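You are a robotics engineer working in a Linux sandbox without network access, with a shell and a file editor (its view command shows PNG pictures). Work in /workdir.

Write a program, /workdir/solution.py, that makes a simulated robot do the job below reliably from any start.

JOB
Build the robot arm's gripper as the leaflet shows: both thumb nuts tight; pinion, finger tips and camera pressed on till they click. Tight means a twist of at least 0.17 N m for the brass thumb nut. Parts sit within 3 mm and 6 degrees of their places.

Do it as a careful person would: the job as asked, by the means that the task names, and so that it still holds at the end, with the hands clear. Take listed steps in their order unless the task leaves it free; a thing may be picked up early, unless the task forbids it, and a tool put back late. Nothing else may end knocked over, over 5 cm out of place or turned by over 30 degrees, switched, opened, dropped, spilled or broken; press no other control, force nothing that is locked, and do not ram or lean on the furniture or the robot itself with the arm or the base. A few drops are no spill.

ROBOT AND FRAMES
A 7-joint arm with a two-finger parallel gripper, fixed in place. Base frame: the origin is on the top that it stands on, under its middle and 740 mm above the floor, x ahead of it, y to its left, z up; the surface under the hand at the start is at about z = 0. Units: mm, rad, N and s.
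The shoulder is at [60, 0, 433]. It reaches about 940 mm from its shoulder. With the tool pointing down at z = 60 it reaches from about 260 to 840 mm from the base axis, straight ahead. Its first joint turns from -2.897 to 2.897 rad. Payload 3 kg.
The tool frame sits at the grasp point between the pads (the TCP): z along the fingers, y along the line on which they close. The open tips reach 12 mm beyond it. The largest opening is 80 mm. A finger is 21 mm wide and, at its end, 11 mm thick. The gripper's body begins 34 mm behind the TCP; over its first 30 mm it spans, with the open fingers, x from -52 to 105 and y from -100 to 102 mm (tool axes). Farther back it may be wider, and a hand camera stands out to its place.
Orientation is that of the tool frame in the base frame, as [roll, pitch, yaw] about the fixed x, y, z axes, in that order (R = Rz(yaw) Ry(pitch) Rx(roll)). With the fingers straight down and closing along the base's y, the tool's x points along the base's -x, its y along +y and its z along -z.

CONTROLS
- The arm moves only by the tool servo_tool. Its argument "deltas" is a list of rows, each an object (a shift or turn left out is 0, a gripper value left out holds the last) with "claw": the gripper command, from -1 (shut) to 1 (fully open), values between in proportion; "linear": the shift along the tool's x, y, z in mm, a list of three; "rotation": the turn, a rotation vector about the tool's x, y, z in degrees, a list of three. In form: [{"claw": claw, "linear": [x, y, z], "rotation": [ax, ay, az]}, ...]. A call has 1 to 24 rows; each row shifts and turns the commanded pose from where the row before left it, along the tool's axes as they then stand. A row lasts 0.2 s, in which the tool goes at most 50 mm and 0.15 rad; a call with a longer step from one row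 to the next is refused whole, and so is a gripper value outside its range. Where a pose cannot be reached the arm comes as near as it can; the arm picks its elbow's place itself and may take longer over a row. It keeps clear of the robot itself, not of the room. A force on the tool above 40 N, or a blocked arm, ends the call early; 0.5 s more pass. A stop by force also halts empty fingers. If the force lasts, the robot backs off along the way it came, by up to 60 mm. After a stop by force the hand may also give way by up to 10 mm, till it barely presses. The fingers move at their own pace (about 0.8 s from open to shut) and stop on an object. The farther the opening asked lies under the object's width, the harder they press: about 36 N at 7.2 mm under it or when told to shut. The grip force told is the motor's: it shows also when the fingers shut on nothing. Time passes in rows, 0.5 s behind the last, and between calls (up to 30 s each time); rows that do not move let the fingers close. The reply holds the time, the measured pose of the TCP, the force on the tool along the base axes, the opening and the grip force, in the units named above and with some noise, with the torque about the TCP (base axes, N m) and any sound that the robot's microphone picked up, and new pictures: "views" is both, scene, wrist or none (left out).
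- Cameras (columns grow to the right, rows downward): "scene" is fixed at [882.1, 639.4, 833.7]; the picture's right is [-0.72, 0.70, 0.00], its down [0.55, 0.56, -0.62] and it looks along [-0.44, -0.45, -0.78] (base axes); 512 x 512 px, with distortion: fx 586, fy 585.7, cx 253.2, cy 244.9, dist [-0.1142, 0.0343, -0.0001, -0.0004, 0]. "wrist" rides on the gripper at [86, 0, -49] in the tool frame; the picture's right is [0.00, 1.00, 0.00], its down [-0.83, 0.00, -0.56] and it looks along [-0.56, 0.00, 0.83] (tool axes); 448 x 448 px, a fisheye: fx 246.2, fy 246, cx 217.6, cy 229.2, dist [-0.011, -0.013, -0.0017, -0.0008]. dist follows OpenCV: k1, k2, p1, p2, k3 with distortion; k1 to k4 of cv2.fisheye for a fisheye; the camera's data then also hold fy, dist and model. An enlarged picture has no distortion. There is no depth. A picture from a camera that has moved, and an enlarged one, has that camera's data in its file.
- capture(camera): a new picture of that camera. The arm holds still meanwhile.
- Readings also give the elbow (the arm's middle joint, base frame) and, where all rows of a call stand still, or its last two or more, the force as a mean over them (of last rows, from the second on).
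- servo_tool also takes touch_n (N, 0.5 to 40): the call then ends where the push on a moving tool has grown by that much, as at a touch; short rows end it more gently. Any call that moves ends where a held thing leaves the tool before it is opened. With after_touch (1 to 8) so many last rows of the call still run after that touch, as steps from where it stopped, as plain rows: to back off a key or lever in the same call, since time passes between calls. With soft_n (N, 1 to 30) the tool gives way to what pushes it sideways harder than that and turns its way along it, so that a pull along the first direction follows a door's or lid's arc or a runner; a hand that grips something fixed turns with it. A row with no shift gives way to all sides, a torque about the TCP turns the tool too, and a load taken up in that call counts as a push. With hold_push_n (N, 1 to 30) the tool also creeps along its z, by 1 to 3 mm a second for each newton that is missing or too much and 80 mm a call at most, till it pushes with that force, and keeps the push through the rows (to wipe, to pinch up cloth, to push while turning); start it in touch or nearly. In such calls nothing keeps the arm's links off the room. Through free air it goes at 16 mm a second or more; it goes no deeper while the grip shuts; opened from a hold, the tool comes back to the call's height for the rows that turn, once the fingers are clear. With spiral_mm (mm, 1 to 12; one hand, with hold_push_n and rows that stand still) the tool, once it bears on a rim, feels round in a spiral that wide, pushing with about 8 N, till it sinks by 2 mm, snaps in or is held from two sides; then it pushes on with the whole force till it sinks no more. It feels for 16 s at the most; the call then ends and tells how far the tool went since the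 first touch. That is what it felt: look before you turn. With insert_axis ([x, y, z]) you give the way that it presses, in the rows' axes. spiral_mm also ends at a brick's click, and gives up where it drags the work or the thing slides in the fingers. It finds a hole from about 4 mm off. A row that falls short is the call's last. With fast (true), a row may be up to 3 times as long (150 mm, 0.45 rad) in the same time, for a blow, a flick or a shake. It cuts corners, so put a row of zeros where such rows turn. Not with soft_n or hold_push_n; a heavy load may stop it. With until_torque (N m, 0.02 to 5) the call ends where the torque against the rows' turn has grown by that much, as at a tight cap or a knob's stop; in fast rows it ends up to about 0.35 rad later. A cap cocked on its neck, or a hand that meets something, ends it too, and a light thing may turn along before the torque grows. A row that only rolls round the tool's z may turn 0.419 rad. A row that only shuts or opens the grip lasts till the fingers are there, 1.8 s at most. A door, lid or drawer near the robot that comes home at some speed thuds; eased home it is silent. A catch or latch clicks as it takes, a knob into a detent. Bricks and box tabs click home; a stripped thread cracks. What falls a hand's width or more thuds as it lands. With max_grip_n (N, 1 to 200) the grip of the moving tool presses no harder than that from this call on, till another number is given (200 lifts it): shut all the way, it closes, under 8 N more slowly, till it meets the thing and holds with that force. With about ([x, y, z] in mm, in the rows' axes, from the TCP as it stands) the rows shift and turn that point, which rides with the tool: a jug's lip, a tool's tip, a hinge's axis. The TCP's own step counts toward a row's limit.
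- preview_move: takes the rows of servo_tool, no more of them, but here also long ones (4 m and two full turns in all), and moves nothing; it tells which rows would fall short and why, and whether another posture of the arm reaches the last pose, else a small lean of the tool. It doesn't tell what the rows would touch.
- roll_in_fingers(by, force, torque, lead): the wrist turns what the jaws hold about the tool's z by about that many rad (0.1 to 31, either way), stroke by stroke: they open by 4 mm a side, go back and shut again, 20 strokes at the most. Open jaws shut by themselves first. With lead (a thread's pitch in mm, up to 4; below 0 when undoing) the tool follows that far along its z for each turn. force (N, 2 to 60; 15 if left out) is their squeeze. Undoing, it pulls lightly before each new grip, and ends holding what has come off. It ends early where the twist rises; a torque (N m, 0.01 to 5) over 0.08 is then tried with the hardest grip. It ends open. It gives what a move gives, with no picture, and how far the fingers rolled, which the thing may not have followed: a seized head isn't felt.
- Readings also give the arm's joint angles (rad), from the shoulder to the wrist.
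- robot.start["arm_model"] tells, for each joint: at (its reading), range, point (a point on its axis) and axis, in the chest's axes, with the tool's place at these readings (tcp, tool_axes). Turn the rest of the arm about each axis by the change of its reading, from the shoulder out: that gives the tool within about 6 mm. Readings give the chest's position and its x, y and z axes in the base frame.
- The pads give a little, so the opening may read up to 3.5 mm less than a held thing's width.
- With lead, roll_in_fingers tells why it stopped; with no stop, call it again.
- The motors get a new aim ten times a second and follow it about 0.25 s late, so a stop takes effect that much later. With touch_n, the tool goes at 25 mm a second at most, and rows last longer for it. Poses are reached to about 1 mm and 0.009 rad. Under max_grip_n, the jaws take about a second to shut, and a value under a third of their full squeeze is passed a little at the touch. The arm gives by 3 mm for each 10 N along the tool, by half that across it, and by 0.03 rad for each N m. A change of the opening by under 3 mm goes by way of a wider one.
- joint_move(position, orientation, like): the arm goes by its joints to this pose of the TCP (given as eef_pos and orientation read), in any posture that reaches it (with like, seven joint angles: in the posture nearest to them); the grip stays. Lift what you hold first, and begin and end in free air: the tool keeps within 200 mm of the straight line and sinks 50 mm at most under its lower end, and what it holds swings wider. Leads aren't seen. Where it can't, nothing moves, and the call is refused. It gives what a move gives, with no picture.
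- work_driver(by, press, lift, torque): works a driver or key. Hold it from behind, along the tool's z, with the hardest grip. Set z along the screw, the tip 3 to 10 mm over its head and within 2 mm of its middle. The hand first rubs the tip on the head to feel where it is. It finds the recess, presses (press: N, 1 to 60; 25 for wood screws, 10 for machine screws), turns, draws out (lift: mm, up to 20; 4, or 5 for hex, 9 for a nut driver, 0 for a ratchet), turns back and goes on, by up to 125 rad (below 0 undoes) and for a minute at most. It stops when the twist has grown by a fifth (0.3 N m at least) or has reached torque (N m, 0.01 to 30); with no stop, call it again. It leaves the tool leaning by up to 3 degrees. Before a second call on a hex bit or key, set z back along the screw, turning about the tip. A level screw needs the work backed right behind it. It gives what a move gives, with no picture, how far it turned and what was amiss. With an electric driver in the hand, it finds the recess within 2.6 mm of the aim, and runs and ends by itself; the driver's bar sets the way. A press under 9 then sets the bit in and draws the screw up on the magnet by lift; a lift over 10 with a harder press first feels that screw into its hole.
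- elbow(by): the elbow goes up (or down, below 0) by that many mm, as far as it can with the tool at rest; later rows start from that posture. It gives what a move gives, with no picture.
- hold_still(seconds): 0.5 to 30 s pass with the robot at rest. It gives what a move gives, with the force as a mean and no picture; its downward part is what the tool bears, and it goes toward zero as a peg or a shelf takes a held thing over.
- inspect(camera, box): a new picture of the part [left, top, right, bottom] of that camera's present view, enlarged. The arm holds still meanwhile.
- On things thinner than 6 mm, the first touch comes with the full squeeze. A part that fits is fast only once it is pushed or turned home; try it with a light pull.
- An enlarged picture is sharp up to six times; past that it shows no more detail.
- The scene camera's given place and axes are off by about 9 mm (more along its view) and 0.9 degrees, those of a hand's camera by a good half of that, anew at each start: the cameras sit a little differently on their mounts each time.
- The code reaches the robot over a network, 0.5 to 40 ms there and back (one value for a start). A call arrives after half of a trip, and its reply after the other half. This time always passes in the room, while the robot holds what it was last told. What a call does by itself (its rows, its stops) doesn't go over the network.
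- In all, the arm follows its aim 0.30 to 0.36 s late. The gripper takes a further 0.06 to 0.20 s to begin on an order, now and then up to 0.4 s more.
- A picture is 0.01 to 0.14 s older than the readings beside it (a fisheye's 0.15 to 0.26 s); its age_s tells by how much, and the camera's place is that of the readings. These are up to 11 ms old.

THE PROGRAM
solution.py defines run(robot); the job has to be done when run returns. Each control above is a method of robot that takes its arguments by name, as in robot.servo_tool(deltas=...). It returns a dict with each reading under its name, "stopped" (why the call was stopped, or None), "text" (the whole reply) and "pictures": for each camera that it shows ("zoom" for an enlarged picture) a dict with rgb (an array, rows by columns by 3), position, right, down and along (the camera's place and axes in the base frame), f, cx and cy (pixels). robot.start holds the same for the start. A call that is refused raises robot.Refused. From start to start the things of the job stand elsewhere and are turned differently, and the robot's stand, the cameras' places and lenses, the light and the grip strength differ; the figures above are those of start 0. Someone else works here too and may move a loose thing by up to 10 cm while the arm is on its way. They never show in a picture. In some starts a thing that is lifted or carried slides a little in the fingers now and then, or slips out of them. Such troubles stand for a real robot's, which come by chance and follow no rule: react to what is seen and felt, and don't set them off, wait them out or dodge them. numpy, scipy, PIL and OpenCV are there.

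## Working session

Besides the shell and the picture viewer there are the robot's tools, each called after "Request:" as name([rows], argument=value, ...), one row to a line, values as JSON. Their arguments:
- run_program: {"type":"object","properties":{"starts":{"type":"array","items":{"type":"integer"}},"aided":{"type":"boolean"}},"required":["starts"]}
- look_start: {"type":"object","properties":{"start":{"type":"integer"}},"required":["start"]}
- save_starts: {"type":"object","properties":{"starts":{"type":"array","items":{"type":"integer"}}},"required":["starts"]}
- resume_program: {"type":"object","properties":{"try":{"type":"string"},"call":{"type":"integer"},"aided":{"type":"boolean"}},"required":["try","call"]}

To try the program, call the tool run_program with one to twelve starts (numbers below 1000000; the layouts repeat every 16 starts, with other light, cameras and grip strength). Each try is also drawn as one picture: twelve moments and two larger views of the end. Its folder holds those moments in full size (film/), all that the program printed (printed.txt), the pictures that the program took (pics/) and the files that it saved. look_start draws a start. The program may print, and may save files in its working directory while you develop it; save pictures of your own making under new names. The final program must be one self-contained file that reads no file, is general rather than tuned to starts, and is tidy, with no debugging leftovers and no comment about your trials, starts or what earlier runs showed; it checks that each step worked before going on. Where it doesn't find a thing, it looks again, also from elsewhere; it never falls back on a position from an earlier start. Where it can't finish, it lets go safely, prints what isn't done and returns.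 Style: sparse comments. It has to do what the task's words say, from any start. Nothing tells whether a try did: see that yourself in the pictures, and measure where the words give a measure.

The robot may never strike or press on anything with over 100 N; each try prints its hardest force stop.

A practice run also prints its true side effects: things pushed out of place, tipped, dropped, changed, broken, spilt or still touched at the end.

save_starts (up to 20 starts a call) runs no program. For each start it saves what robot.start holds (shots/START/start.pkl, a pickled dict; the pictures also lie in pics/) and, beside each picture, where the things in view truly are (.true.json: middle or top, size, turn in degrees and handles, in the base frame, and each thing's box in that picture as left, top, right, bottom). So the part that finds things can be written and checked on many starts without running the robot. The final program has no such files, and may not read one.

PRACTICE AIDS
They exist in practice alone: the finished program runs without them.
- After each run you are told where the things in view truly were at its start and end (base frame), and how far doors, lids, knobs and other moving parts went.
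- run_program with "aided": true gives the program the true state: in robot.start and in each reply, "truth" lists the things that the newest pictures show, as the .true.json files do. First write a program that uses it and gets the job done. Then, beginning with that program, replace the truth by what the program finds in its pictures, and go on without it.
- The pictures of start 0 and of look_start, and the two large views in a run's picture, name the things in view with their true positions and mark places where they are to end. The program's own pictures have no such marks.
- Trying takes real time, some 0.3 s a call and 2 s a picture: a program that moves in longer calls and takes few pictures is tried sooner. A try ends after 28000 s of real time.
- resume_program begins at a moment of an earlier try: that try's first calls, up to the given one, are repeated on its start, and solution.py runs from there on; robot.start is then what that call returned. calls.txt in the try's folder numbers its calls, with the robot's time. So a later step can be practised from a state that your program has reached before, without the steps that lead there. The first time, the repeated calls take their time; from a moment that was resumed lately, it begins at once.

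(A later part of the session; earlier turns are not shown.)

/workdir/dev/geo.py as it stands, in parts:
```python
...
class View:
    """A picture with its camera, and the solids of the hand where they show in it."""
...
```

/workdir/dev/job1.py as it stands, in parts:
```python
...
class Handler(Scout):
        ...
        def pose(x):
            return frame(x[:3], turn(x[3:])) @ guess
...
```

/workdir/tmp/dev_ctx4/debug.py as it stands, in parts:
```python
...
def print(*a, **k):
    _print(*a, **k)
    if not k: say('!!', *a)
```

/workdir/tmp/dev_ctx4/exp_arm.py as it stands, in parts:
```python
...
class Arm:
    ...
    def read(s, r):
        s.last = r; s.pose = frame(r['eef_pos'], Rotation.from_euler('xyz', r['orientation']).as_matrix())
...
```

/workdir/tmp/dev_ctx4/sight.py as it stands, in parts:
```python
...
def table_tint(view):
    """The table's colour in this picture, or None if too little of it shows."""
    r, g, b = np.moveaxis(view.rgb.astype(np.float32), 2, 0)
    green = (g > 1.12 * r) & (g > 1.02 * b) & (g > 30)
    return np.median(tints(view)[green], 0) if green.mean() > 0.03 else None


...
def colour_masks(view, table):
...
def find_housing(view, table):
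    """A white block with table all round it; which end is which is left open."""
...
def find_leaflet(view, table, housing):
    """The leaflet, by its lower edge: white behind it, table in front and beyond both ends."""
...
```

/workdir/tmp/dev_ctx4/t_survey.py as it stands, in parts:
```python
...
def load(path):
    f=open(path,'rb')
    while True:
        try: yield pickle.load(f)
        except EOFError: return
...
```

```bash
cd /workdir; grep -v "^stroke\|^located\|^eased" runs/033_start16/say.txt | cut -c1-170
```

```text
calibration [500.157 189.932  -0.492  -0.001   2.162   2.301   2.54   -0.004   0.008  -0.005] 0.9197924980047885
[('jaw', 782, 256), ('nut', 580, 265), ('ser', 560, 325), ('nut', 373, 339), ('tip', 404, 183), ('pin', 503, 74), ('jaw', 328, 147), ('bri', 144, 198), ('tip', 355, 293)]
== servo 47.4
close [0.3 0.4] 0.004 0.95
down 66.4 [ 59.8 145.9  42.3] F [ 0.8 -0.1  0.3] w 34.3
held [-0.2 -0.4 -0.8] [ 0.002 -0.     0.011] 0.99 w 19.2 20.000000000000004
slide [-0.2 -0.   0.2] [-0.001 -0.001 -0.001] 0.3 0.98 0.98 
in 88.0 [-18.7  -0.   49.3] F [ 0.5 -0.2  0.1] w 19.2 stopped in row 12: the force on the tool changed b
pressed, left 0.6 89.9 [-18.5   0.1  49.3] F [-1.1 -0.4  4. ] w 19.2
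seated [-0.5 -0.3] 0.012 0.81 [(array([-10.2,   0.1,  30.5]), -179.0, 0)]
== pinion 95.7
close [0.1 0.1] -0.002 0.99
down 112.1 [   2.  -115.5   13.8] F [-0.1  0.6 -0.1] w 49.1
held [ 0.5 -0.1 -1. ] [ 0.004  0.002 -0.   ] 0.9 w 33.9 35.30720336045177
slide [0. 0. 0.] [ 0.    -0.001 -0.   ] 0.1 0.99 0.98 
in 126.4 [-0.1  0.3 60.3] F [0.1 0.  0.6] w 33.9 heard: snap stopped in row 5: the force on the tool changed by
pressed, left 0.5 128.3 [-0.1  0.2 60.3] F [0.4 0.4 4.4] w 33.9
seated [-0.3  0.4] 0.005 0.98 [(array([-0.2,  0.1, 52.5]), -45.0, 0)]
== jaw 1 134.6
close [0.6 0.2] -0.0 0.91
down 149.1 [-134.   -44.8   38.9] F [0.4 0.2 0.2] w 30.3
held [ 0.5 -0.1 -0.1] [-0.    -0.003  0.005] 0.94 w 15.4 16.0
slide [ 0.2  0.  -0.1] [-0.002 -0.005 -0.001] 0.3 0.95 0.99 
in 163.5 [39.6  0.5 76.8] F [-1.4 -0.5 -0.7] w 15.4 stopped in row 10: the force on the tool changed b
pressed, left -0.4 165.4 [39.5  0.3 72.8] F [-0.8 -1.   3.1] w 15.4
seated [ 0.7 -0.1] 0.005 0.93 [(array([ 2.8, 12.1, 63.5]), 0.0, 0)]
== jaw 2 171.7
shift jaw 0 0 26.5 lean -0.35 off 0 skew 0
close [ 0.5 -0.1] -0.004 1.0
down 187.3 [301.4  96.9  41.2] F [-0.3 -0.3  0.2] w 24.1
held [-0.4 -0.4 -0.7] [0.002 0.001 0.006] 0.96 w 9.2 10.000000000000004
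slide [-0.2 -0.   0.3] [ 0.001 -0.    -0.   ] 0.4 0.96 0.98 
set down 199.4 [219.3  -7.8  41.3] F [ 0.  -0.7 -0.1] w 9.2 stopped in row 4: the force on the tool changed by
close [-0.2 -0.1] -0.002 0.99
down 215.7 [221.5  -8.3  39.8] F [0.6 0.2 0.1] w 24.2
held [ 0.3 -0.3  0.5] [ 0.006  0.    -0.003] 0.99 w 9.2 10.000000000000005
slide [-0.  -0.1 -0.7] [0.    0.017 0.001] 1.5 0.99 0.48 SLID
in 236.9 [-38.    0.7  73.9] F [-1.  -0.3  0.6] w 9.2 stopped in row 10: the force on the tool changed b
pressed, left 0.7 238.8 [-38.1   0.7  73.8] F [0.1 0.5 4. ] w 9.2
seated [-0.1  0.7] -0.01 0.8 [(array([ -2.1, -10.9,  63.5]), 180.0, 0)]
== bridge plate 244.6
shift bridge 0 0 6 lean 0.88 off 0 skew 0
close [0.8 0.5] -0.001 0.84
down 263.4 [-349.1    7.3   23.5] F [0.3 0.2 0.5] w 42.4
held [0. 0. 0.] [0. 0. 0.] 0.0 w 26.9 28.0
slide [-0.1 -0.1 -0.2] [ 0.001 -0.006  0.003] 0.5 0.19 0.99 
set down 276.7 [-272.8  113.8   23.3] F [-0.5  0.2  0.5] w 26.9 stopped in row 4: the force on the tool changed by
close [ 0.8 -0.4] -0.001 0.95
down 297.1 [-276.   108.7   19. ] F [-0.9  0.2 -0.2] w 41.8
held [-0.5 -0.   0.5] [ 0.002 -0.002  0.002] 0.83 w 27.0 28.000000000000004
slide [-0.1 -0.   0. ] [ 0.001 -0.007 -0.   ] 0.3 1.0 0.7 
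in 314.8 [ 0.1 -0.1 77.6] F [-0.5  0.8  0.4] w 27.0 stopped in row 7: the force on the tool changed by
pressed, left -0.6 316.7 [ 0.6 -0.2 77.4] F [-0.3 -0.1  4.6] w 27.1
seated [ 0.8 -0.3] -0.002 0.6 [(array([-0.2,  0.1, 67.5]), 0.0, 0)]
== thumb nut 1 322.3
close [ 0.5 -0.1] -0.003 0.89
down 335.5 [-127.3  147.4   15.7] F [ 0.  -0.5 -0.2] w 37.7
held [-0.1 -0.1 -0. ] [ 0.     0.    -0.015] 0.96 w 23.5 24.207531163629415
slide [-0.5 -0.   0.4] [-0.     0.009 -0.   ] 0.7 0.98 0.94 
in 355.0 [-0.6 45.9 85.5] F [-0.2  0.6  0.4] w 23.5 stopped in row 5: the force on the tool changed by
pressed, left 7.0 356.9 [-0.6 45.9 85.5] F [-1.2 -0.6  3.6] w 23.5
tight 24.8 [0.16, 0.13, 0.14, 0.06, 0.02, 0.16, 0.19, 0.21, 0.25, 0.26, 0.3] 533.1 [-0.3 46.  78.1] F [-1.1  0.5  0.6] w 23.5
seated [-1.1  0.1] -0.023 0.86 [(array([-0.2, 46.1, 71.5]), -61.0, 0)]
== thumb nut 2 536.7
shift nut 0 0 4 lean 0.35 off 0 skew 0
close [0.1 0.4] 0.029 0.93
down 553.6 [79.7 77.6 18.6] F [0.5 1.  0. ] w 38.8
held [ 1.   0.2 -0.7] [-0.005  0.004  0.017] 0.76 w 23.4 24.299999999999997
slide [-0.1 -0.1 -0.1] [-0.     0.018 -0.   ] 0.4 0.71 0.88 
set down 565.4 [ 76.  138.3  18.4] F [-0.4 -0.2  0. ] w 23.4 stopped in row 4: the force on the tool changed by
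close [0.2 0.5] -0.01 0.89
down 582.5 [ 74.7 135.3  16. ] F [-0.1 -0.5 -0.2] w 38.2
held [-0.7  0.   0.3] [-0.002 -0.002 -0.023] 0.9 w 24.1 24.11541419909833
slide [-0.2 -0.   0.1] [-0.     0.008 -0.   ] 0.3 0.93 0.95 
in 601.7 [  0.1 -46.   85.5] F [-0.3  0.6  0.7] w 24.0 stopped in row 5: the force on the tool changed by
pressed, left 6.6 603.6 [  0.1 -46.   85.4] F [-1.3 -0.2  3.6] w 24.0
NOT tight 24.7 [0.06, 0.14, 0.12, 0.17, 0.25, 0.24, 0.22, 0.24, 0.23, 0.17, 0.21, 0.16] 780.5 [  0.2 -46.   78.6] F [0.  0.3 0.4] w 24.1
NOT tight 24.7 [0.13, 0.07, 0.08, 0.15, 0.19, 0.29, 0.17, 0.16, 0.15, 0.16, 0.09, 0.04] 792.9 [ -0.  -46.   78.5] F [-0.2  0.5 -0.3] w 23.7
NOT tight 25.0 [0.04, 0.14, 0.17, 0.2, 0.19, 0.24, 0.18, 0.19, 0.14, 0.11, 0.02, 0.1] 823.3 [ -0.1 -46.   78.4] F [ 0.6  0.4 -0.4] w 23.3
tight 24.6 [0.21, 0.28, 0.26, 0.23] 828.0 [ -0.  -46.   78.4] F [-0.3 -0.8  0.1] w 23.8
seated [-0.7 -0.2] 0.041 0.92 [(array([ -0.1, -45.9,  71.5]), -52.0, 0)]
== finger tip 1 831.6
close [-0.1 -0.1] 0.016 0.91
down 845.3 [-145.8  101.8   19.4] F [ 0.  -0.3  0.2] w 33.8
held [0. 0. 0.] [0. 0. 0.] 0.48 w 19.5 20.0
slide [ 0.1 -0.  -0.1] [ 0.     0.001 -0.001] 0.2 1.0 1.0 
in 856.8 [38.3 -0.6 97.3] F [-0.1 -0.7  2.2] w 19.5
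pressed, left -0.7 858.7 [38.4 -0.1 96.9] F [-0.5 -0.8  4.2] w 19.5 heard: snap
seated [-0.3  0.2] 0.009 0.87 [(array([37.8,  0.1, 90.5]), -180.0, 0)]
== finger tip 2 864.1
shift tip 0 0 14 lean 0.35 off 0 skew 0
close [-0.1  0. ] -0.005 1.0
down 879.2 [-104.5  -10.5   91.1] F [ 0.6  0.2 -0.8] w 33.7
missed 879.2 [-104.5  -10.5   91.1] F [ 0.6  0.2 -0.8] w 33.7
!! finger tip 2: the fingers did not close on the tip
shift tip 0 0 14 lean 0.35 off 0 skew 0
close [ 0.1 -0.1] -0.008 1.0
down 897.1 [-105.1  -10.4   88.7] F [-0.4 -0.8  0.6] w 33.7
missed 897.1 [-105.1  -10.4   88.7] F [-0.4 -0.8  0.6] w 33.7
!! finger tip 2: the fingers did not close on the tip
shift tip 0 0 14 lean 0.35 off 0 skew 0
close [ 0.1 -0.4] -0.005 1.0
down 915.1 [-104.8  -11.4   91. ] F [-0.5  0.1  0.8] w 33.7
missed 915.1 [-104.8  -11.4   91. ] F [-0.5  0.1  0.8] w 33.7
!! finger tip 2: the fingers did not close on the tip
shift tip 0 0 14 lean 0.2 off 0 skew 0
close [-0.1 -0.4] -0.007 0.89
down 935.1 [-99.7  -7.6  28.5] F [-0.5 -0.8  1.2] w 33.7
held [-0.2 -0.2  0.1] [ 0.    -0.001 -0.005] 0.7 w 18.7 20.0
slide [-0.3  0.1  0.1] [-0.     0.002 -0.001] 0.3 0.87 1.0 
set down 946.0 [-151.   -15.5   36.1] F [ 0.2 -0.5 -0.8] w 18.7
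close [ 0.1 -0.1] -0.021 0.79
down 961.9 [-148.5  -14.    20.1] F [0.2 0.5 0. ] w 33.7
held [0. 0. 0.] [0. 0. 0.] 0.49 w 19.6 20.0
slide [-0.  0.  0.] [ 0.    -0.001 -0.   ] 0.1 1.0 1.0 
in 978.0 [-37.7  -0.5  97.8] F [ 0.5  0.6 -0.3] w 19.6 heard: snap stopped in row 7: the force on the tool changed by
pressed, left 0.1 979.9 [-37.6  -0.3  97.7] F [-1.1  0.   4.7] w 19.6
seated [-0.3 -0.1] -0.0 0.8 [(array([-38.2,   0. ,  90.5]), 0.0, 0)]
== camera 985.5
close [-0.1  0.2] -0.002 0.73
down 1001.6 [-62.7 123.6  26.4] F [-0.1  0.2 -0.5] w 31.6
held [ 0.1 -0.3 -0.7] [-0.001  0.004  0.069] 0.5 w 17.0 18.000000000000004
slide [ 0.3  0.  -0.3] [ 0.001  0.012 -0.003] 0.7 0.82 0.87 
!! camera: it has slid in the fingers
slide [ 0.3  0.  -0.2] [ 0.     0.006 -0.003] 0.5 0.82 0.78 
set down 1020.4 [ 74.1 135.6  26.5] F [0.4 0.4 0.2] w 17.0 stopped in row 4: the force on the tool changed by
close [0.1 0. ] -0.016 0.75
down 1040.0 [ 74.2 136.1  26.9] F [ 0.1 -0.8 -0.7] w 31.7
held [-0.9 -0.1  0.1] [ 0.001  0.    -0.039] 0.61 w 17.0 18.000000000000004
slide [ 0.1  0.1 -0.1] [-0.002  0.004  0.005] 0.3 0.81 0.68 
in 1057.5 [49.7 48.1 61. ] F [ 2.1  0.6 -0.9] w 17.0 heard: snap stopped in row 6: the force on the tool changed by
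pressed, left -0.4 1059.4 [49.7 48.1 61. ] F [0.6 1.1 4.5] w 17.0
seated [ 0.  -0.1] -0.034 0.8 [(array([49.8, 48.1, 48.5]), -92.0, 0)]
!! The gripper is built. 1067.0
```

```bash
cd /workdir; grep -v "^located\|^eased" runs/033_start21/say.txt | cut -c1-170
```

```text
calibration [450.08  139.958  -0.485   0.      1.442  -1.532   3.593   0.006  -0.001   0.001] 0.9295774647887324
[('pin', 628, 134), ('cam', 289, -53), ('nut', 284, 240), ('nut', 330, 180), ('ser', 480, 297), ('jaw', 564, 276), ('jaw', 381, 258), ('bri', 144, 132), ('tip', 238, 261)
shift tip 0 0 14 lean 0.35 off -4 skew 0.5
down 70.5 [ 4.9 77.9 29.3] F [-0.1 -0.2  0.1] w 35.0
held [0. 0. 0.] [0. 0. 0.] 0.0 w 14.3 15.000000000000002
slide [-0.5 -0.5 -2.7] [ 0.005 -0.013 -0.001] 3.0 0.03 0.47 SLID
set down 83.2 [121.5  84.1  29.4] F [ 0.2 -0.1  1.1] w 14.2 stopped in row 4: the force on the tool changed by
== servo 85.3
close [-0.7 -0. ] -0.0 0.97
down 103.5 [ 30.2 148.5  42.8] F [-0.5  0.5  0.5] w 33.9
held [-0.9 -0.  -0.3] [-0.006  0.002 -0.007] 0.88 w 18.8 20.000000000000004
slide [3.2 0.  0.8] [ 0.002  0.034 -0.011] 5.1 0.92 0.55 SLID
in 121.4 [-16.5   0.3  68.3] F [ 0.8  0.4 -2.6] w 18.8 stopped in row 7: the force on the tool changed by
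pressed, left 16.2 123.2 [-16.7   0.   66.4] F [-3.8  0.3  3.5] w 18.8
pressed 10, left 12.4 126.3 [-16.9   0.2  62.6] F [-5.5  0.3  7.3] w 18.8
slide [-1.3  0.   2.1] [ 0.002 -0.024 -0.004] 3.5 0.55 0.73 SLID
in 135.8 [-16.1   0.5  67.7] F [ 1.3  0.8 -5.7] w 18.8 stopped in row 8: the force on the tool changed by
pressed, left 14.3 137.6 [-16.3   0.1  66.6] F [-1.6  0.5  3.8] w 18.8
pressed 10, left 9.2 140.7 [-17.   -0.2  61.5] F [-3.6  0.2  6.7] w 18.8
slide [-0.3  0.  -0.2] [ 0.003 -0.008 -0.004] 0.8 0.73 0.75 
in 150.7 [-17.3  -0.1  80.8] F [-0.4  1.2 -0.6] w 18.8 stopped in row 3: the force on the tool changed by
pressed, left 19.2 152.5 [-16.7   0.7  71.5] F [ 0.4  0.5 -0.4] w 18.8
pressed 10, left 4.5 155.6 [-17.5   0.6  56.8] F [-1.8 -0.3  3.5] w 18.8
!! servo: it does not go in
slide [-2.3 -0.1 -0.2] [ 0.004  0.042 -0.001] 2.4 0.73 0.86 SLID
set down 168.8 [ -83.7 -138.7   45.9] F [ 0.8 -0.3  0.5] w 18.8 stopped in row 4: the force on the tool changed by
close [ 0.8 -0.1] 0.003 0.95
down 187.8 [ -83.5 -140.1   43.5] F [-0.1  0.2 -0.4] w 34.5
held [-1.2  0.1  0.5] [ 0.002 -0.     0.003] 0.93 w 19.6 20.000000000000004
slide [ 0.2  0.  -0.1] [-0.    -0.009 -0.002] 0.5 0.88 0.84 
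in 205.9 [-18.4   0.3  50.6] F [ 0.5  0.1 -0.3] w 19.6 stopped in row 12: the force on the tool changed b
pressed, left 0.5 207.7 [-18.4   0.4  50.5] F [-1.1 -0.1  4.3] w 19.6
seated [0.8 0.3] 0.003 0.74 [(array([-10.1,   0. ,  30.5]), -180.0, 0)]
== pinion 213.3
close [ 0.4 -0.1] 0.001 0.99
down 229.4 [176.7  -6.7  14.9] F [0.2 0.2 1.5] w 49.3
held [-0.5  0.1  0.2] [-0.    -0.001 -0.   ] 0.85 w 34.4 35.11211303843566
slide [ 0. -0.  0.] [-0.    -0.006 -0.001] 0.1 0.99 0.96 
in 243.4 [-0.2 -0.1 61.4] F [-0.2 -1.5  0.2] w 34.4 heard: snap stopped in row 5: the force on the tool changed by
pressed, left 0.4 245.2 [-0.1 -0.1 61.4] F [-1.8 -0.7  4.6] w 34.4
seated [0.5 0.6] -0.0 1.0 [(array([ 0.9,  0. , 52.5]), 113.0, 0)]
== jaw 1 251.3
close [0.4 0.2] -0.0 0.95
down 269.1 [-88.1 150.1  38.5] F [-0.1 -0.3 -0.4] w 30.5
held [-0.7  0.2 -0.5] [0.002 0.003 0.006] 0.97 w 15.1 16.0
slide [ 0. -0. -0.] [-0.001 -0.002 -0.   ] 0.1 0.98 0.97 
in 287.4 [38.1 -0.4 72.4] F [ 0.4  0.6 -0.3] w 15.1 stopped in row 10: the force on the tool changed b
pressed, left -0.4 289.3 [38.  -0.1 72.4] F [ 0.7 -1.2  4.4] w 15.1
seated [ 0.4 -0. ] 0.002 0.96 [(array([ 2.9, 11. , 63.5]), 0.0, 0)]
== jaw 2 294.9
close [ 0.5 -0.4] -0.001 0.97
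down 314.4 [152.  136.4  39.6] F [-0.2  0.7  0.6] w 24.1
held [-1.  -0.2  0.4] [-0.002 -0.    -0.006] 0.95 w 9.4 10.000000000000005
slide [ 0.6 -0.  -1.5] [ 0.001  0.022 -0.   ] 2.7 0.96 0.49 SLID
in 335.1 [-38.    0.   98.8] F [-0.3 -0.4 -0.5] w 9.4 stopped in row 3: the force on the tool changed by
pressed, left 25.6 336.9 [-37.7  -1.1  97.8] F [-1.1 -0.7  4.1] w 9.4
SPIRAL, left 1.0 347.1 [-37.2  -1.   73.2] F [-0.9 -0.3  6.4] w 9.4 stopped in row 6: it sank and bears again, or is h
seated [0.8 1. ] -0.017 0.69 [(array([ -2.1, -12. ,  63.5]), -179.0, 0)]
== bridge plate 353.4
shift bridge 0 -42 0.8 lean 0.76 off 0 skew 0
close [0.2 0.1] 0.006 0.98
down 373.8 [-265.    15.6   16.7] F [0.3 0.3 0.3] w 51.3
held [ 0.5 -0.2 -0.3] [-0.002 -0.001  0.003] 0.92 w 37.0 37.00000000000001
slide [-0.9 -0.1 -1.4] [-0.    -0.004  0.005] 1.8 0.38 1.0 SLID
set down 388.8 [205.3   4.4  28.4] F [-0.8 -0.5  0.3] w 0.2 stopped in row 3: the held thing left the tool; th
close [0.6 0.6] 0.002 0.88
down 408.1 [200.3 -41.5  18.9] F [ 0.1 -0.6  0.3] w 42.5
held [-1.1  0.8  0.1] [ 0.     0.002 -0.   ] 0.83 w 27.2 28.000000000000004
DROPPED 414.3 [201.4 -40.3 129.8] F [-0.2  0.2  0.2] w 0.2 stopped: the held thing left the tool; the command
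!! bridge plate: the bridge slipped out of the fingers
close [0.9 0.4] 0.002 0.71
down 429.4 [200.8 -40.1  17.9] F [-0.3 -0.1 -0.5] w 41.6
held [-0.3  0.4 -0.6] [-0.002  0.     0.002] 0.85 w 27.1 28.000000000000004
slide [-0.1 -0.1 -0. ] [ 0.001 -0.006  0.   ] 0.3 1.0 0.72 
in 447.4 [ 0.4 -0.3 76.4] F [ 0.1  0.5 -0.3] w 27.1 stopped in row 8: the force on the tool changed by
pressed, left -0.5 449.2 [ 0.4  0.4 76.4] F [-0.  -0.3  4.6] w 27.1
seated [1.  0.6] 0.011 0.49 [(array([-0.1,  0. , 67.5]), 0.0, 0)]
== thumb nut 1 454.9
close [0.7 0.2] -0.015 0.88
down 469.4 [-167.   102.1   15.5] F [ 0.4 -0.3  0.6] w 38.1
held [-1.7  0.2 -0.2] [-0.     0.001  0.011] 0.81 w 24.2 24.11541419909833
slide [0.  0.1 0. ] [-0.001  0.006  0.   ] 0.1 0.91 0.85 
in 486.4 [ 0.8 46.1 88.7] F [-0.8  0.5 -0.6] w 24.2 stopped in row 4: the force on the tool changed by
pressed, left 6.5 488.3 [ 0.8 45.9 84.8] F [-1.9 -1.   2. ] w 24.2
stroke 0.02 498.7 [ 0.1 45.2 83.8] F [ 1.4 -4.6 -0.5] w 23.7
stroke 0.04 516.9 [-0.1 45.8 82.9] F [ 0.  -0.4 -0.7] w 24.1
stroke 0.02 534.5 [ 0.  46.  81.9] F [ 0.1  0.7 -0.1] w 24.0
stroke 0.02 553.1 [ 0.  45.8 82.1] F [0.1 0.4 1.1] w 24.6
stroke -0.03 570.7 [-0.2 46.2 80.7] F [1.1 0.  0.5] w 24.0
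stroke 0.00 589.0 [-0.1 46.1 79.9] F [ 1.   1.1 -1.4] w 24.2
stroke 0.00 606.9 [ 0.1 45.9 78.8] F [ 0.3 -0.3  0.4] w 24.3
stroke 0.04 624.6 [-0.1 45.8 78.2] F [ 0.5 -0.9  0.5] w 23.9
stroke 0.01 642.5 [-0.1 45.8 78.1] F [ 0.3  0.1 -0.2] w 23.7
NOT tight 20.2 [0.14, 0.2, 0.26, 0.15, 0.15, 0.13, 0.11, 0.08, 0.06, 0.0, 0.11, 0.14] 663.4 [ 0.3 46.  78.1] F [ 2.1 -1.4  0. ] w 23.4
NOT tight 20.4 [0.31, 0.13, 0.15, 0.16, 0.12, 0.15, 0.08, -0.08, 0.14, 0.16, 0.16, 0.18] 675.6 [-0.1 45.9 78.1] F [ 1.3  0.8 -1.1] w 23.7
stroke 0.01 683.8 [-0.1 45.8 78.1] F [-0.2 -0.2 -0.1] w 24.1
NOT tight 20.2 [0.06, 0.19, 0.17, 0.17, 0.16, 0.14, 0.1, 0.05, 0.07, 0.01, 0.08, 0.18] 704.6 [ 0.5 46.  78.2] F [-0.6 -0.6  0.6] w 23.5
NOT tight 20.3 [0.24, 0.19, 0.14, 0.1, 0.07, 0.08, 0.05, 0.05, 0.11, 0.16, 0.22, 0.13] 716.2 [-0.2 45.6 78.1] F [1.  0.8 0.5] w 23.9
stroke 0.09 725.5 [-0.2 45.6 78.1] F [ 0.7 -1.4  1.4] w 24.0
NOT tight 20.2 [0.12, 0.08, 0.04, -0.03, 0.15, 0.17, 0.16, 0.22, 0.17, 0.06, 0.1, 0.09] 746.7 [ 0.2 45.5 78.1] F [1.1 0.7 0.4] w 24.0
NOT tight 19.8 [0.01, 0.03, 0.08, 0.2, 0.23, 0.17, 0.18, 0.15, 0.13, 0.08, 0.03, 0.01] 758.4 [-0.1 45.4 78.1] F [ 0.4  0.  -0.2] w 23.5
stroke 0.12 766.6 [-0.2 45.6 78.1] F [ 0.2 -0.6 -0.1] w 24.0
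NOT tight 20.3 [0.06, 0.07, 0.03, 0.04, 0.1, 0.14, 0.17, 0.18, 0.16, 0.16, 0.05, 0.07] 788.0 [ 0.1 45.5 78.1] F [-0.3  0.9  0.2] w 23.7
NOT tight 19.5 [0.06, 0.05, 0.13, 0.16, 0.24, 0.16, 0.12, 0.12, 0.12, 0.05, 0.05, 0.02] 799.8 [ 0.  45.3 78.1] F [-0.3  1.   1. ] w 23.7
stroke 0.00 808.1 [-0.2 45.9 78.1] F [0.1 1.  0. ] w 23.9
NOT tight 19.8 [0.21, 0.18, 0.13, 0.11, 0.1, 0.12, 0.06, 0.05, 0.13, 0.2, 0.25, 0.21] 829.2 [ 0.  45.6 78.1] F [0.1 0.3 0.7] w 23.7
NOT tight 19.9 [0.15, 0.13, 0.14, 0.06, 0.03, 0.04, 0.14, 0.21, 0.24, 0.15, 0.17, 0.14] 840.8 [ 0.  45.4 78.1] F [ 0.  -1.2  0.1] w 24.1
stroke 0.10 849.9 [-0.1 45.8 78.1] F [ 0.8 -0.1  0.6] w 23.9
NOT tight 20.3 [0.18, 0.15, 0.07, 0.05, 0.01, 0.1, 0.15, 0.21, 0.15, 0.17, 0.13, 0.11] 871.1 [ 0.3 45.4 78.3] F [ 0.  -0.3  0.6] w 24.0
NOT tight 19.9 [0.12, 0.05, 0.07, 0.11, 0.18, 0.18, 0.17, 0.16, 0.16, 0.1, 0.09, 0.04] 883.0 [-0.1 45.5 78.3] F [ 0.   0.  -0.9] w 23.9
stroke 0.06 891.2 [-0.1 45.9 78.1] F [ 0.3 -0.3 -0.5] w 24.1
NOT tight 20.0 [0.21, 0.22, 0.18, 0.14, 0.14, 0.09, 0.05, 0.08, 0.1, 0.12, 0.19, 0.16] 912.3 [ 0.  45.5 78.1] F [-0.1 -0.9 -0.8] w 23.7
NOT tight 20.1 [0.16, 0.15, 0.1, 0.1, 0.05, 0.01, 0.12, 0.18, 0.14, 0.21, 0.15, 0.14] 924.1 [-0.1 45.5 78.1] F [-0.6 -0.3 -0.4] w 24.1
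stroke 0.02 932.3 [-0.1 46.  78.1] F [-0.2  0.   0.4] w 24.1
NOT tight 19.6 [0.15, 0.19, 0.17, 0.11, 0.1, 0.08, 0.06, 0.04, -0.04, 0.14, 0.18, 0.27] 953.2 [ 0.  45.9 77.8] F [-1.  -1.   0.7] w 23.5
NOT tight 20.3 [0.17, 0.17, 0.13, 0.14, 0.06, 0.05, 0.04, 0.11, 0.23, 0.22, 0.17, 0.19] 965.0 [ 0.2 45.6 77.8] F [-0.2  0.4 -0.1] w 23.8
!! Stopped: a thumb nut does not get tight.
slide [-2.6 -0.2 -6.7] [ 0.   -0.01  0.  ] 7.4 0.91 0.02 SLID
set down 973.7 [-74.2 135.5  12.7] F [ 0.7  0.3 -0.7] w 30.1
!! Not fitted: thumb nut 1, thumb nut 2, finger tip 1, finger tip 2, camera. 978.1
```

```bash
cd /workdir; grep -v "^stroke\|^eased" runs/033_start26/say.txt | cut -c1-170 | head -75; grep -v "^stroke\|^eased" runs/033_start26/say.txt | tail -n +76 | grep -i "tight\|SLID\|!!\|==\|SPIRAL\|brisk\|shift"| grep -v "^slide.*[0-9] $" | cut -c1-170
```

```text
calibration [500.129 139.994  -0.648  -0.001   4.257   2.333  -9.701  -0.003   0.008  -0.003] 0.9155266015200869
[('ser', 657, 285), ('jaw', 734, 24), ('pin', 680, 142), ('nut', 381, 285), ('nut', 353, 226), ('bri', 183, 140), ('jaw', 405, 114), ('tip', 442, 226), ('tip', 177, 234),
== servo 47.7
located servo [655.9 284.8] 59 0.84 0.75
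close [-0.   0.8] -0.002 0.98
down 68.5 [152.  138.4  42.9] F [ 0.5 -0.4  1.3] w 34.0
held [-0.4  0.1 -0.2] [ 0.004 -0.002 -0.013] 0.92 w 19.1 20.000000000000004
slide [ 0.1 -0.   0.8] [ 0.001 -0.025  0.002] 1.4 0.91 0.87 SLID
in 83.9 [-18.3  -0.4  76.7] F [0.2 0.  0.6] w 19.1 stopped in row 4: the force on the tool changed by
pressed, left 26.6 85.8 [-18.3  -0.7  76.6] F [-0.7  0.2  4. ] w 19.1
SPIRAL, left -0.0 89.7 [-17.5   0.1  50. ] F [-0.6 -0.5  3.9] w 19.1 stopped in row 6: it sank and bears again, or is h
seated [1.2 0.5] -0.008 0.75 [(array([-10.1,  -0. ,  30.6]), 179.0, 0)]
== pinion 95.5
located pinion [679.4 142.7] 19 0.84 1.0
close [-0.   0.1] -0.0 0.99
down 112.7 [179.1   2.8  15.6] F [-0.1 -1.  -0.5] w 49.1
held [-0.4  0.1  0.8] [-0.001 -0.002  0.001] 0.99 w 34.2 35.11211303843566
DROPPED 119.2 [180.3   2.7 110.1] F [-0.2 -0.5 -0.4] w 0.1 stopped in row 3: the held thing left the tool; th
!! pinion: the pinion slipped out of the fingers
located pinion [683.3 139.3] 19 0.84 1.0
close [0.4 0. ] 0.001 0.99
down 136.2 [183.5  -0.2  14.8] F [ 1.2 -0.8 -0.6] w 49.5
held [ 0.   0.1 -0.1] [-0.001  0.002 -0.001] 0.97 w 34.1 35.11211303843566
slide [-0.1  0.   0.1] [-0.    -0.006 -0.001] 0.2 1.0 0.99 
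in 150.2 [-0.1 -0.5 61.3] F [ 0.6 -0.5  1. ] w 34.1 heard: snap stopped in row 5: the force on the tool changed by
pressed, left 0.5 152.0 [ 0.1 -0.4 61.2] F [-1.2 -0.1  4.9] w 34.1
seated [0.4 0.1] -0.004 1.0 [(array([-0.1,  0. , 52.6]), -158.0, 0)]
== jaw 1 157.6
located jaw [405.  113.8] 103 0.72 0.91
close [-0.2  0.1] -0.004 0.0
!! jaw 1: the jaw is not where it was seen
located jaw [345.5 135.7] 115 0.7 0.95
close [-0.3  0.1] -0.0 0.98
down 183.2 [-159.6   32.3   38.9] F [-0.1 -0.2  0.3] w 30.3
held [-0.2 -0.  -0.3] [-0.    -0.002  0.   ] 0.98 w 14.6 16.0
slide [-0.3 -0.   0.7] [-0.001 -0.058 -0.002] 5.7 0.99 0.98 SLID
in 203.0 [37.4 -0.2 73.7] F [ 0.2 -1.2  1.1] w 14.6
pressed, left -0.5 204.9 [37.7 -0.2 73.2] F [-0.7 -0.5  4. ] w 14.6
seated [0.2 0.2] -0.002 0.96 [(array([ 1.9, 12. , 63.6]), 0.0, 0)]
== jaw 2 210.6
located jaw [733.6  24.8] -4 0.77 0.92
close [-0.1 -0.7] 0.0 0.98
down 229.9 [ 267.9 -129.1   39.7] F [-0.2  0.1 -0.5] w 24.1
held [-0.3 -0.2  0.4] [-0.     0.     0.006] 0.97 w 9.1 10.000000000000005
slide [-0.1 -0.1  0.1] [0.    0.004 0.   ] 0.3 0.97 0.77 
in 251.0 [-38.2   0.3  73.5] F [ 1.  -0.7  0.2] w 9.1 stopped in row 10: the force on the tool changed b
pressed, left -0.2 252.9 [-38.2   0.4  73.5] F [-0.9 -0.5  4. ] w 9.1
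seated [-0.2  0.9] -0.018 0.78 [(array([ -3.1, -12. ,  63.6]), -180.0, 0)]
== bridge plate 258.9
located bridge [182.7 137. ] 144 0.8 0.72
shift bridge 0 0 6 lean 0.76 off 0 skew 0.3
close [0.6 0.1] -0.015 0.81
down 279.6 [-311.6   -5.    22.7] F [-0.2 -0.2  0.2] w 44.8
held [ 0.6 -1.9  0.7] [-0.204 -0.002  0.212] 1.0 w 29.7 28.000000000000004
slide [-1.5 -0.  -1.3] [-0.    -0.024  0.001] 2.6 0.96 0.14 SLID
set down 294.5 [-228.   139.1   24.1] F [-0.5  1.1  0. ] w 26.8 stopped in row 6: the force on the tool changed by
located bridge [276.3 270.8] 115 0.84 0.9
close [0.1 0. ] -0.0 0.86
down 314.1 [-223.7  131.4   18.1] F [ 0.  -0.3 -0.2] w 42.1
held [ 0.4  0.2 -0.5] [-0.     0.     0.001] 0.88 w 26.9 28.000000000000004
slide [-0. -0.  0.] [ 0.    -0.01   0.001] 0.3 1.0 0.68 
in 331.7 [-0.4 -0.6 81. ] F [0.8 1.2 0.4] w 26.9 stopped in row 8: the force on the tool changed by
pressed, left 4.0 333.6 [-0.6 -0.1 81. ] F [-0.4 -0.3  4.2] w 26.9
pressed 10, left 3.9 336.6 [-0.1 -0.4 80.9] F [-0.   0.   9.2] w 26.9
slide [ 0.  -0.1  3.9] [ 0.001 -0.019  0.   ] 4.3 1.0 0.63 SLID
in 347.8 [ 0.5 -0.3 81.1] F [ 0.5 -0.5  0.6] w 26.9 stopped in row 8: the force on the tool changed by
pressed, left 0.1 349.6 [ 0.4 -0.5 81. ] F [-0.1 -0.6  4.5] w 26.9
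seated [-0.1  0.1] -0.001 0.56 [(array([-1.1,  0. , 67.6]), 0.0, 0)]
== thumb nut 1 355.9
located nut [381. 284.] 4 0.93 1.0
close [0.6 0.1] -0.004 0.91
down 370.2 [-118.5  142.9   14.9] F [-0.2  0.5  0.6] w 37.9
held [-0.1  0.1 -0.6] [-0.002 -0.002 -0.002] 0.92 w 23.5 24.11541419909833
slide [-0.2  0.   0.2] [-0.     0.009  0.   ] 0.3 0.97 0.98 
in 385.8 [ 0.1 46.2 89.1] F [-1.  -0.1  1.2] w 23.4 stopped in row 4: the force on the tool changed by
SPIRAL, left 6.6 394.3 [-0.5 45.9 84.5] F [ 0.8 -0.3  7.5] w 23.5 stopped in row 6: it sank and bears again, or is h
tight 28.7 [0.19, 0.22, 0.2, 0.18, 0.21, 0.12, 0.07, 0.11, 0.15, 0.26, 0.22, 0.33] 571.4 [ 0.  45.9 78.1] F [ 0.1 -0.8  0.1] w 23.7
== thumb nut 2 575.0
SPIRAL, left 6.7 614.6 [ -0.6 -46.2  85.4] F [0.2 1.4 7. ] w 24.0 stopped in row 6: it sank and bears again, or is h
tight 28.9 [0.21, 0.18, 0.21, 0.19, 0.24, 0.37] 785.8 [  0.6 -45.7  78.9] F [ 0.4 -2.2  0.9] w 23.6
== finger tip 1 790.0
shift tip 0 0 7 lean -0.5 off 0 skew 0
== finger tip 2 863.8
shift tip 0 0 7 lean -0.2 off 0 skew 0
slide [ 5.5 -0.  -5.4] [-0.    0.04  0.  ] 8.4 0.98 0.84 SLID
SPIRAL, left 17.0 945.6 [-30.7   1.5 109.4] F [-0.9  0.1  8. ] w 19.6
SPIRAL, left 4.0 971.3 [-35.5   2.4  96.4] F [-1.1 -0.4  7.4] w 19.6 heard: snap stopped in row 6: it sank and bears again, or is h
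== camera 977.1
shift camera 0 0 8 lean -0.2 off 0 skew -0.15
!! The gripper is built. 1054.3
```

```bash
cd /workdir; ls runs/033_start20/pics; grep -n "left the tool" -B2 -A2 runs/033_start2[16]/spy.txt | cut -c1-330
```

```text
000_scene.json
000_scene.png
000_wrist.json
000_wrist.png
003_scene.json
003_scene.png
006_scene.json
006_scene.png
009_scene.json
009_scene.png
runs/033_start21/spy.txt-274-274 capture {'camera': 'wrist'} rows=0 | taken
runs/033_start21/spy.txt-275-275 servo_tool {} rows=2 | time: 387.8 | eef_pos: [655.3, 144.3, 30.7] | orientation: [3.14, -0.762, -1.667] | contact_force: [-0.2, 0.5, 1.4] | moment: [-0.01, 0.0, -0.04] | grip_width: 27.0 | grasp_force: 0.0 | joint angles: [0.637, 1.133, -0.288, 1.456, -0.428, 1.051, -0.714] | joints allow a turn
runs/033_start21/spy.txt:276:276 servo_tool {'touch_n': 3} rows=4 | time: 388.8 | eef_pos: [655.4, 144.4, 27.9] | orientation: [3.14, -0.762, -1.667] | contact_force: [-0.8, -0.5, 0.3] | moment: [-0.02, 0.02, 0.01] | grip_width: 0.2 | grasp_force: 14.5 | joint angles: [0.635, 1.14, -0.288, 1.449, -0.429, 1.051, -0.712] | joints 
runs/033_start21/spy.txt-277-277 servo_tool {'max_grip_n': 200} rows=1 | time: 390.2 | eef_pos: [655.4, 144.4, 27.9] | orientation: [3.14, -0.762, -1.667] | contact_force: [-0.1, -0.3, 0.3] | mean force: [0.02, -0.09, 0.01] | moment: [0.01, 0.01, -0.01] | grip_width: 49.3 | grasp_force: 0.0 | joint angles: [0.635, 1.14, -0.286, 
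runs/033_start21/spy.txt-278-278 servo_tool {} rows=2 | time: 391.3 | eef_pos: [656.3, 165.4, 50.3] | orientation: [3.14, -0.762, -1.667] | contact_force: [0.4, 0.6, 0.3] | moment: [-0.01, -0.02, 0.0] | grip_width: 49.3 | grasp_force: 0.1 | joint angles: [0.656, 1.107, -0.278, 1.436, -0.421, 1.103, -0.716] | joints allow a turn 
--
runs/033_start21/spy.txt-295-295 servo_tool {} rows=2 | time: 411.6 | eef_pos: [651.4, 98.7, 36.9] | orientation: [-3.142, 0.002, 3.035] | contact_force: [0.2, -0.2, -0.3] | moment: [0.01, 0.01, 0.01] | grip_width: 27.2 | grasp_force: 19.6 | joint angles: [0.182, 0.876, -0.014, 1.895, 0.03, 0.37, 0.251] | joints allow a turn abo
runs/033_start21/spy.txt-296-296 servo_tool {} rows=4 | time: 413.4 | eef_pos: [651.3, 99.6, 129.1] | orientation: [-3.142, 0.002, 3.035] | contact_force: [-0.1, -1.1, -0.7] | moment: [0.01, -0.02, -0.01] | grip_width: 0.2 | grasp_force: 15.3 | joint angles: [0.188, 0.649, -0.021, 1.998, 0.026, 0.492, 0.257] | joints allow a tur
runs/033_start21/spy.txt:297:297 joint_move {'position': [448.99339128103, 139.1114760307953, 130.0], 'like': [0.34465190444738214, 0.3399754578912749, -0.0005211124345607355, 2.645256851382059, -0.0006457956209214284, 0.1544060248359873, 0.3445638226947043], 'orientation': [3.1411853071795868, 0.0020000000000000018, -3.14153933
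runs/033_start21/spy.txt-298-298 joint_move {'position': [704.8474159571798, 136.30155708039075, 244.74789698663682], 'like': [0.20875684794256738, 0.5549886704807244, 3.226839888879693e-06, 1.780208503313096, -8.528184272364263e-05, 0.8064327048381407, 0.2374201287479137], 'orientation': [-3.1415926535897927, 0.0, 3.11280797151
runs/033_start21/spy.txt-299-299 hold_still {'seconds': 0.5} rows=0 | time: 416.7 | eef_pos: [704.7, 136.4, 245.0] | orientation: [3.141, 0.002, 3.114] | contact_force: [-0.1, 0.5, 0.1] | mean force: [0.07, -0.14, 0.26] | moment: [-0.04, 0.03, -0.03] | grip_width: 0.2 | grasp_force: 16.3 | joint angles: [0.211, 0.555, -0.003, 1.
--
runs/033_start26/spy.txt-82-82 inspect {'camera': 'wrist', 'box': [131, 235, 285, 388]} rows=0 | 2.33 times; it has an f, cx and cy of its own
runs/033_start26/spy.txt-83-83 servo_tool {} rows=3 | time: 117.0 | eef_pos: [678.9, 142.6, 33.5] | orientation: [-3.141, -0.002, -3.002] | contact_force: [0.6, -0.4, 0.4] | moment: [0.03, 0.0, -0.02] | grip_width: 34.2 | grasp_force: 29.3 | joint angles: [0.22, 0.949, 0.005, 1.738, -0.012, 0.456, 0.094] | joints allow a turn ab
runs/033_start26/spy.txt:84:84 servo_tool {} rows=3 | time: 119.2 | eef_pos: [680.4, 142.5, 109.5] | orientation: [-3.141, 0.003, -3.002] | contact_force: [-0.2, -0.5, -0.4] | moment: [-0.02, 0.0, 0.02] | grip_width: 0.1 | grasp_force: 21.2 | joint angles: [0.218, 0.77, 0.009, 1.831, -0.012, 0.539, 0.094] | joints allow a turn a
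runs/033_start26/spy.txt-85-85 servo_tool {} rows=1 | time: 120.2 | eef_pos: [680.4, 142.3, 110.4] | orientation: [-3.141, 0.003, -3.002] | contact_force: [0.1, -0.2, 0.2] | moment: [0.02, 0.0, 0.01] | grip_width: 0.1 | grasp_force: 21.2 | joint angles: [0.216, 0.766, 0.009, 1.831, -0.012, 0.541, 0.093] | joints allow a turn abo
runs/033_start26/spy.txt-86-86 joint_move {'position': [759.3915406867214, 149.0745209110666, 231.61312640275924], 'like': [0.21009636058059475, 0.7402239687064861, -4.238907769828065e-05, 1.4953347694059365, -0.00010157329709037942, 0.9060739625906823, 0.07126199878106677], 'orientation': [-3.141592653589793, 0.0, -3.0027721000
```

```bash
cd /workdir; cat dev/mont.py; cat dev/t_scene.py; python3 dev/mont.py tmp/a.png runs/033_start20/pics/00[036]_scene.png runs/033_start20/pics/000_wrist.png 2>&1 | tail -1; grep -n "time: 87[0-9]" runs/033_start16/spy.txt | cut -c1-560
```

```text
import sys
from PIL import Image
out=sys.argv[1]; cols=int(sys.argv[2]); sz=int(sys.argv[3]); fs=sys.argv[4:]
from PIL import ImageDraw
W=Image.new('RGB',(sz*cols,sz*((len(fs)+cols-1)//cols)))
for i,f in enumerate(fs):
    im=Image.open(f).convert('RGB'); k=sz/max(im.size); im=im.resize((int(im.size[0]*k),int(im.size[1]*k)),Image.LANCZOS)
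    ImageDraw.Draw(im).text((3,3),'/'.join(f.split('/')[-3:]),fill=(255,0,255))
    W.paste(im,(sz*(i%cols),sz*(i//cols)))
W.save(out)
import sys,json,pickle,time
exec(''.join(open(f'dev/{n}.py').read() for n in ('geo','models','sight')))
np.set_printoptions(precision=1,suppress=True,linewidth=200)
OFF={'servo':((-10,0),np.pi),'jaw':((-35.6,11.4),0)}
NAME={'servo':'servo','jaw':'jaw','plate':'bridge','pinion':'pinion','tip':'tip','nut':'nut','camera':'camera','leaflet':'leaflet'}
print({k:len(v) for k,v in SURFACES.items()})
ims=[]
for i in map(int,sys.argv[1:]):
    s=pickle.load(open(f'shots/{i}/start.pkl','rb')); v=View(s['pictures']['scene']); t0=time.time()
    tb=table_tint(v); H=find_housing(v,tb); sc=H.score; H=refine(v,H,reaches=(4,3,2,2)); t1=time.time(); L=find_leaflet(v,tb,H); t2=time.time()
    parts=spot(v,tb,H.blocks+L.blocks+Thing('stand',np.eye(4)).blocks); t3=time.time()
    print(i,'H',H.pose[:2,3],round(np.degrees(yaw_of(H.pose))),round(sc,2),round(H.score,2),'L',apply(L.pose@inverse(LEAFLET_LEAN),(0,-96,0))[:2],round(np.degrees(yaw_of(L.pose))),round(L.score,2),np.diff([t0,t1,t2,t3]))
    truth=json.load(open(f'shots/{i}/pics/000_scene.true.json'))['things']; used=set(); line=[]
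    for t in truth:
        k=NAME[t['name'].split()[-1]]
        if k=='leaflet': line.append(f"L{t['centre'][:2]}{t['yaw']}"); continue
        c=[p for p in parts if p.kind==k and np.linalg.norm(p.middle[:2]-t['centre'][:2])<50]
        if not c: line.append(f'MISS {k}'); continue
        p=min(c,key=lambda p:np.linalg.norm(p.middle[:2]-t['centre'][:2])); used.add(id(p))
        dy=np.degrees(wrap(yaw_of(p.pose)-np.radians(t['yaw'])-OFF.get(k,(0,0))[1],2*np.pi/SYMMETRY[k]))
        line.append(f"{k[:3]} {p.score:.2f} {dy:.0f}")
    print('    ',' | '.join(line),'  EXTRA',[(p.kind,p.middle[:2].round(),round(p.score,2)) for p in parts if id(p) not in used])
    im=v.rgb.copy()
    for p in parts+[H,L]:
        patch,c=silhouette(v,SOLIDS[p.kind],p.pose); cs,_=cv2.findContours(patch,0,1); cv2.drawContours(im,cs,-1,(255,0,255),1,offset=tuple(map(int,c)))
    ims.append(im)
while len(ims)%4: ims.append(ims[0]*0)
cv2.imwrite('tmp/a.png',np.vstack([np.hstack(ims[k:k+4]) for k in range(0,len(ims),4)])[:,:,::-1])
ValueError: invalid literal for int() with base 10: 'runs/033_start20/pics/000_scene.png'
493:493 servo_tool {'max_grip_n': 200} rows=1 | time: 870.2 | eef_pos: [321.9, 175.0, 194.1] | orientation: [3.138, -0.002, 0.113] | contact_force: [1.1, 0.0, 0.8] | mean force: [0.04, -0.14, -0.17] | moment: [-0.02, 0.01, 0.0] | grip_width: 33.7 | grasp_force: 0.1 | joint angles: [0.482, -0.082, 0.119, 2.985, 0.023, 0.239, -2.679] | joints allow a turn about the tool's z of: [5.585, -1.047]
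494:494 joint_move {'position': [391.82601331108054, 177.35648634457294, 130.0], 'like': [0.5471126463993671, 0.4260211825617113, -0.048593217315435054, 2.8845306582875185, -0.008473505969754182, -0.518248728865207, -3.086963032352871], 'orientation': [3.141592653589793, -0.3500000000000001, 0.4596026034472789]} rows=0 | time: 872.5 | eef_pos: [391.7, 177.1, 129.7] | orientation: [3.14, -0.351, 0.46] | contact_force: [0.3, -0.4, 0.4] | moment: [-0.01, -0.01, 0.0] | grip_width: 33.7 | grasp_force: 0.0 | joint angles: [0.546, 0.428, -0.044, 2.885, 0.003, -
495:495 servo_tool {} rows=3 | time: 873.4 | eef_pos: [392.0, 177.5, 108.2] | orientation: [3.138, -0.344, 0.459] | contact_force: [0.4, 0.1, 0.3] | moment: [-0.01, -0.01, -0.03] | grip_width: 33.7 | grasp_force: 0.2 | joint angles: [0.548, 0.52, -0.044, 2.845, 0.0, -0.567, -3.086] | out of reach, approached as far as the arm can: row 1 (row 1: joint 6 at its end (1 is at the shoulder); short by 4.0 mm and 0.0 rad) | joints allow a turn about the tool's z of: [5.411, -0.698]
496:496 hold_still {'seconds': 0.5} rows=0 | time: 874.4 | eef_pos: [391.9, 177.5, 108.1] | orientation: [3.138, -0.344, 0.459] | contact_force: [0.2, 0.1, 0.1] | mean force: [0.17, 0.18, -0.08] | moment: [0.0, 0.01, -0.03] | grip_width: 33.7 | grasp_force: 0.1 | joint angles: [0.548, 0.52, -0.044, 2.845, 0.0, -0.567, -3.086]
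498:498 servo_tool {} rows=6 | time: 875.4 | eef_pos: [392.8, 177.8, 104.2] | orientation: [3.138, -0.344, 0.459] | contact_force: [0.7, 0.0, 0.5] | moment: [0.0, -0.01, -0.04] | grip_width: 33.7 | grasp_force: 0.0 | joint angles: [0.548, 0.538, -0.044, 2.836, -0.002, -0.574, -3.084] | out of reach, approached as far as the arm can: row 1 (row 1: joint 6 at its end (1 is at the shoulder); short by 13.0 mm and 0.0 rad) | joints allow a turn about the tool's z of: [5.411, -0.698]
499:499 servo_tool {} rows=3 | time: 876.3 | eef_pos: [393.6, 178.5, 101.0] | orientation: [3.138, -0.335, 0.459] | contact_force: [0.1, -0.5, -0.1] | moment: [0.02, 0.0, 0.0] | grip_width: 33.7 | grasp_force: 0.0 | joint angles: [0.55, 0.546, -0.045, 2.826, -0.002, -0.565, -3.082] | out of reach, approached as far as the arm can: row 1 (row 1: joint 6 at its end (1 is at the shoulder); short by 41.0 mm and 0.0 rad) | joints allow a turn about the tool's z of: [5.411, -0.698]
500:500 servo_tool {} rows=3 | time: 877.2 | eef_pos: [393.9, 178.4, 97.6] | orientation: [3.138, -0.335, 0.459] | contact_force: [-0.1, 0.2, -0.9] | moment: [-0.03, 0.03, -0.03] | grip_width: 33.7 | grasp_force: 0.0 | joint angles: [0.55, 0.56, -0.045, 2.819, -0.003, -0.572, -3.082] | out of reach, approached as far as the arm can: row 1 (row 1: joint 6 at its end (1 is at the shoulder); short by 39.0 mm and 0.017 rad) | joints allow a turn about the tool's z of: [5.411, -0.698]
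501:501 servo_tool {} rows=3 | time: 878.1 | eef_pos: [394.8, 178.9, 93.8] | orientation: [3.138, -0.335, 0.459] | contact_force: [-0.5, 0.3, -0.7] | moment: [0.0, 0.0, 0.02] | grip_width: 33.7 | grasp_force: 0.0 | joint angles: [0.487, 0.578, 0.026, 2.808, 0.061, -0.579, -3.15] | out of reach, approached as far as the arm can: row 1 (row 1: joint 6 at its end (1 is at the shoulder); short by 37.0 mm and 0.017 rad) | joints allow a turn about the tool's z of: [5.411, -0.698]
502:502 servo_tool {'touch_n': 5} rows=14 | time: 879.2 | eef_pos: [395.6, 179.5, 90.6] | orientation: [3.137, -0.326, 0.459] | contact_force: [0.6, 0.2, -0.8] | moment: [-0.02, -0.01, -0.03] | grip_width: 33.7 | grasp_force: 0.0 | joint angles: [0.489, 0.585, 0.024, 2.8, 0.061, -0.569, -3.15] | out of reach, approached as far as the arm can: row 2 (row 2: joint 6 at its end (1 is at the shoulder); short by 5.0 mm and 0.0 rad) | joints allow a turn about the tool's z of: [5.411, -0.698]
```

```bash
cd /workdir; python3 dev/mont.py tmp/a.png 3 512 runs/033_start20/pics/00[036]_scene.png; cat > dev/t_sc2.py <<'EOF'
import sys,json
exec(''.join(open(f'dev/{n}.py').read() for n in ('geo','models','sight')))
from PIL import Image
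for f in sys.argv[1:]:
    p=json.load(open(f[:-4]+'.json')); p['rgb']=np.array(Image.open(f).convert('RGB')); v=View(p)
    tb=table_tint(v); H=find_housing(v,tb); L=H and find_leaflet(v,tb,H)
    print(f,tb.round(2),H and (H.pose[:2,3].round(),round(H.score,2)),L and (L.pose[:2,3].round(),round(L.score,2)))
    m=colour_masks(v,tb); cv2.imwrite('tmp/b.png',np.hstack([v.rgb[:,:,::-1],np.dstack([m['white'],m['table'],m['white']]).astype(np.uint8)*255]))
EOF
python3 dev/t_sc2.py runs/033_start20/pics/00[036]_scene.png
```

```text
Traceback (most recent call last):
  File "/workdir/dev/t_sc2.py", line 6, in <module>
    tb=table_tint(v); H=find_housing(v,tb); L=H and find_leaflet(v,tb,H)
                        ~~~~~~~~~~~~^^^^^^
  File "<string>", line 572, in find_housing
  File "<string>", line 419, in colour_masks
TypeError: unsupported operand type(s) for -: 'float' and 'NoneType'
```

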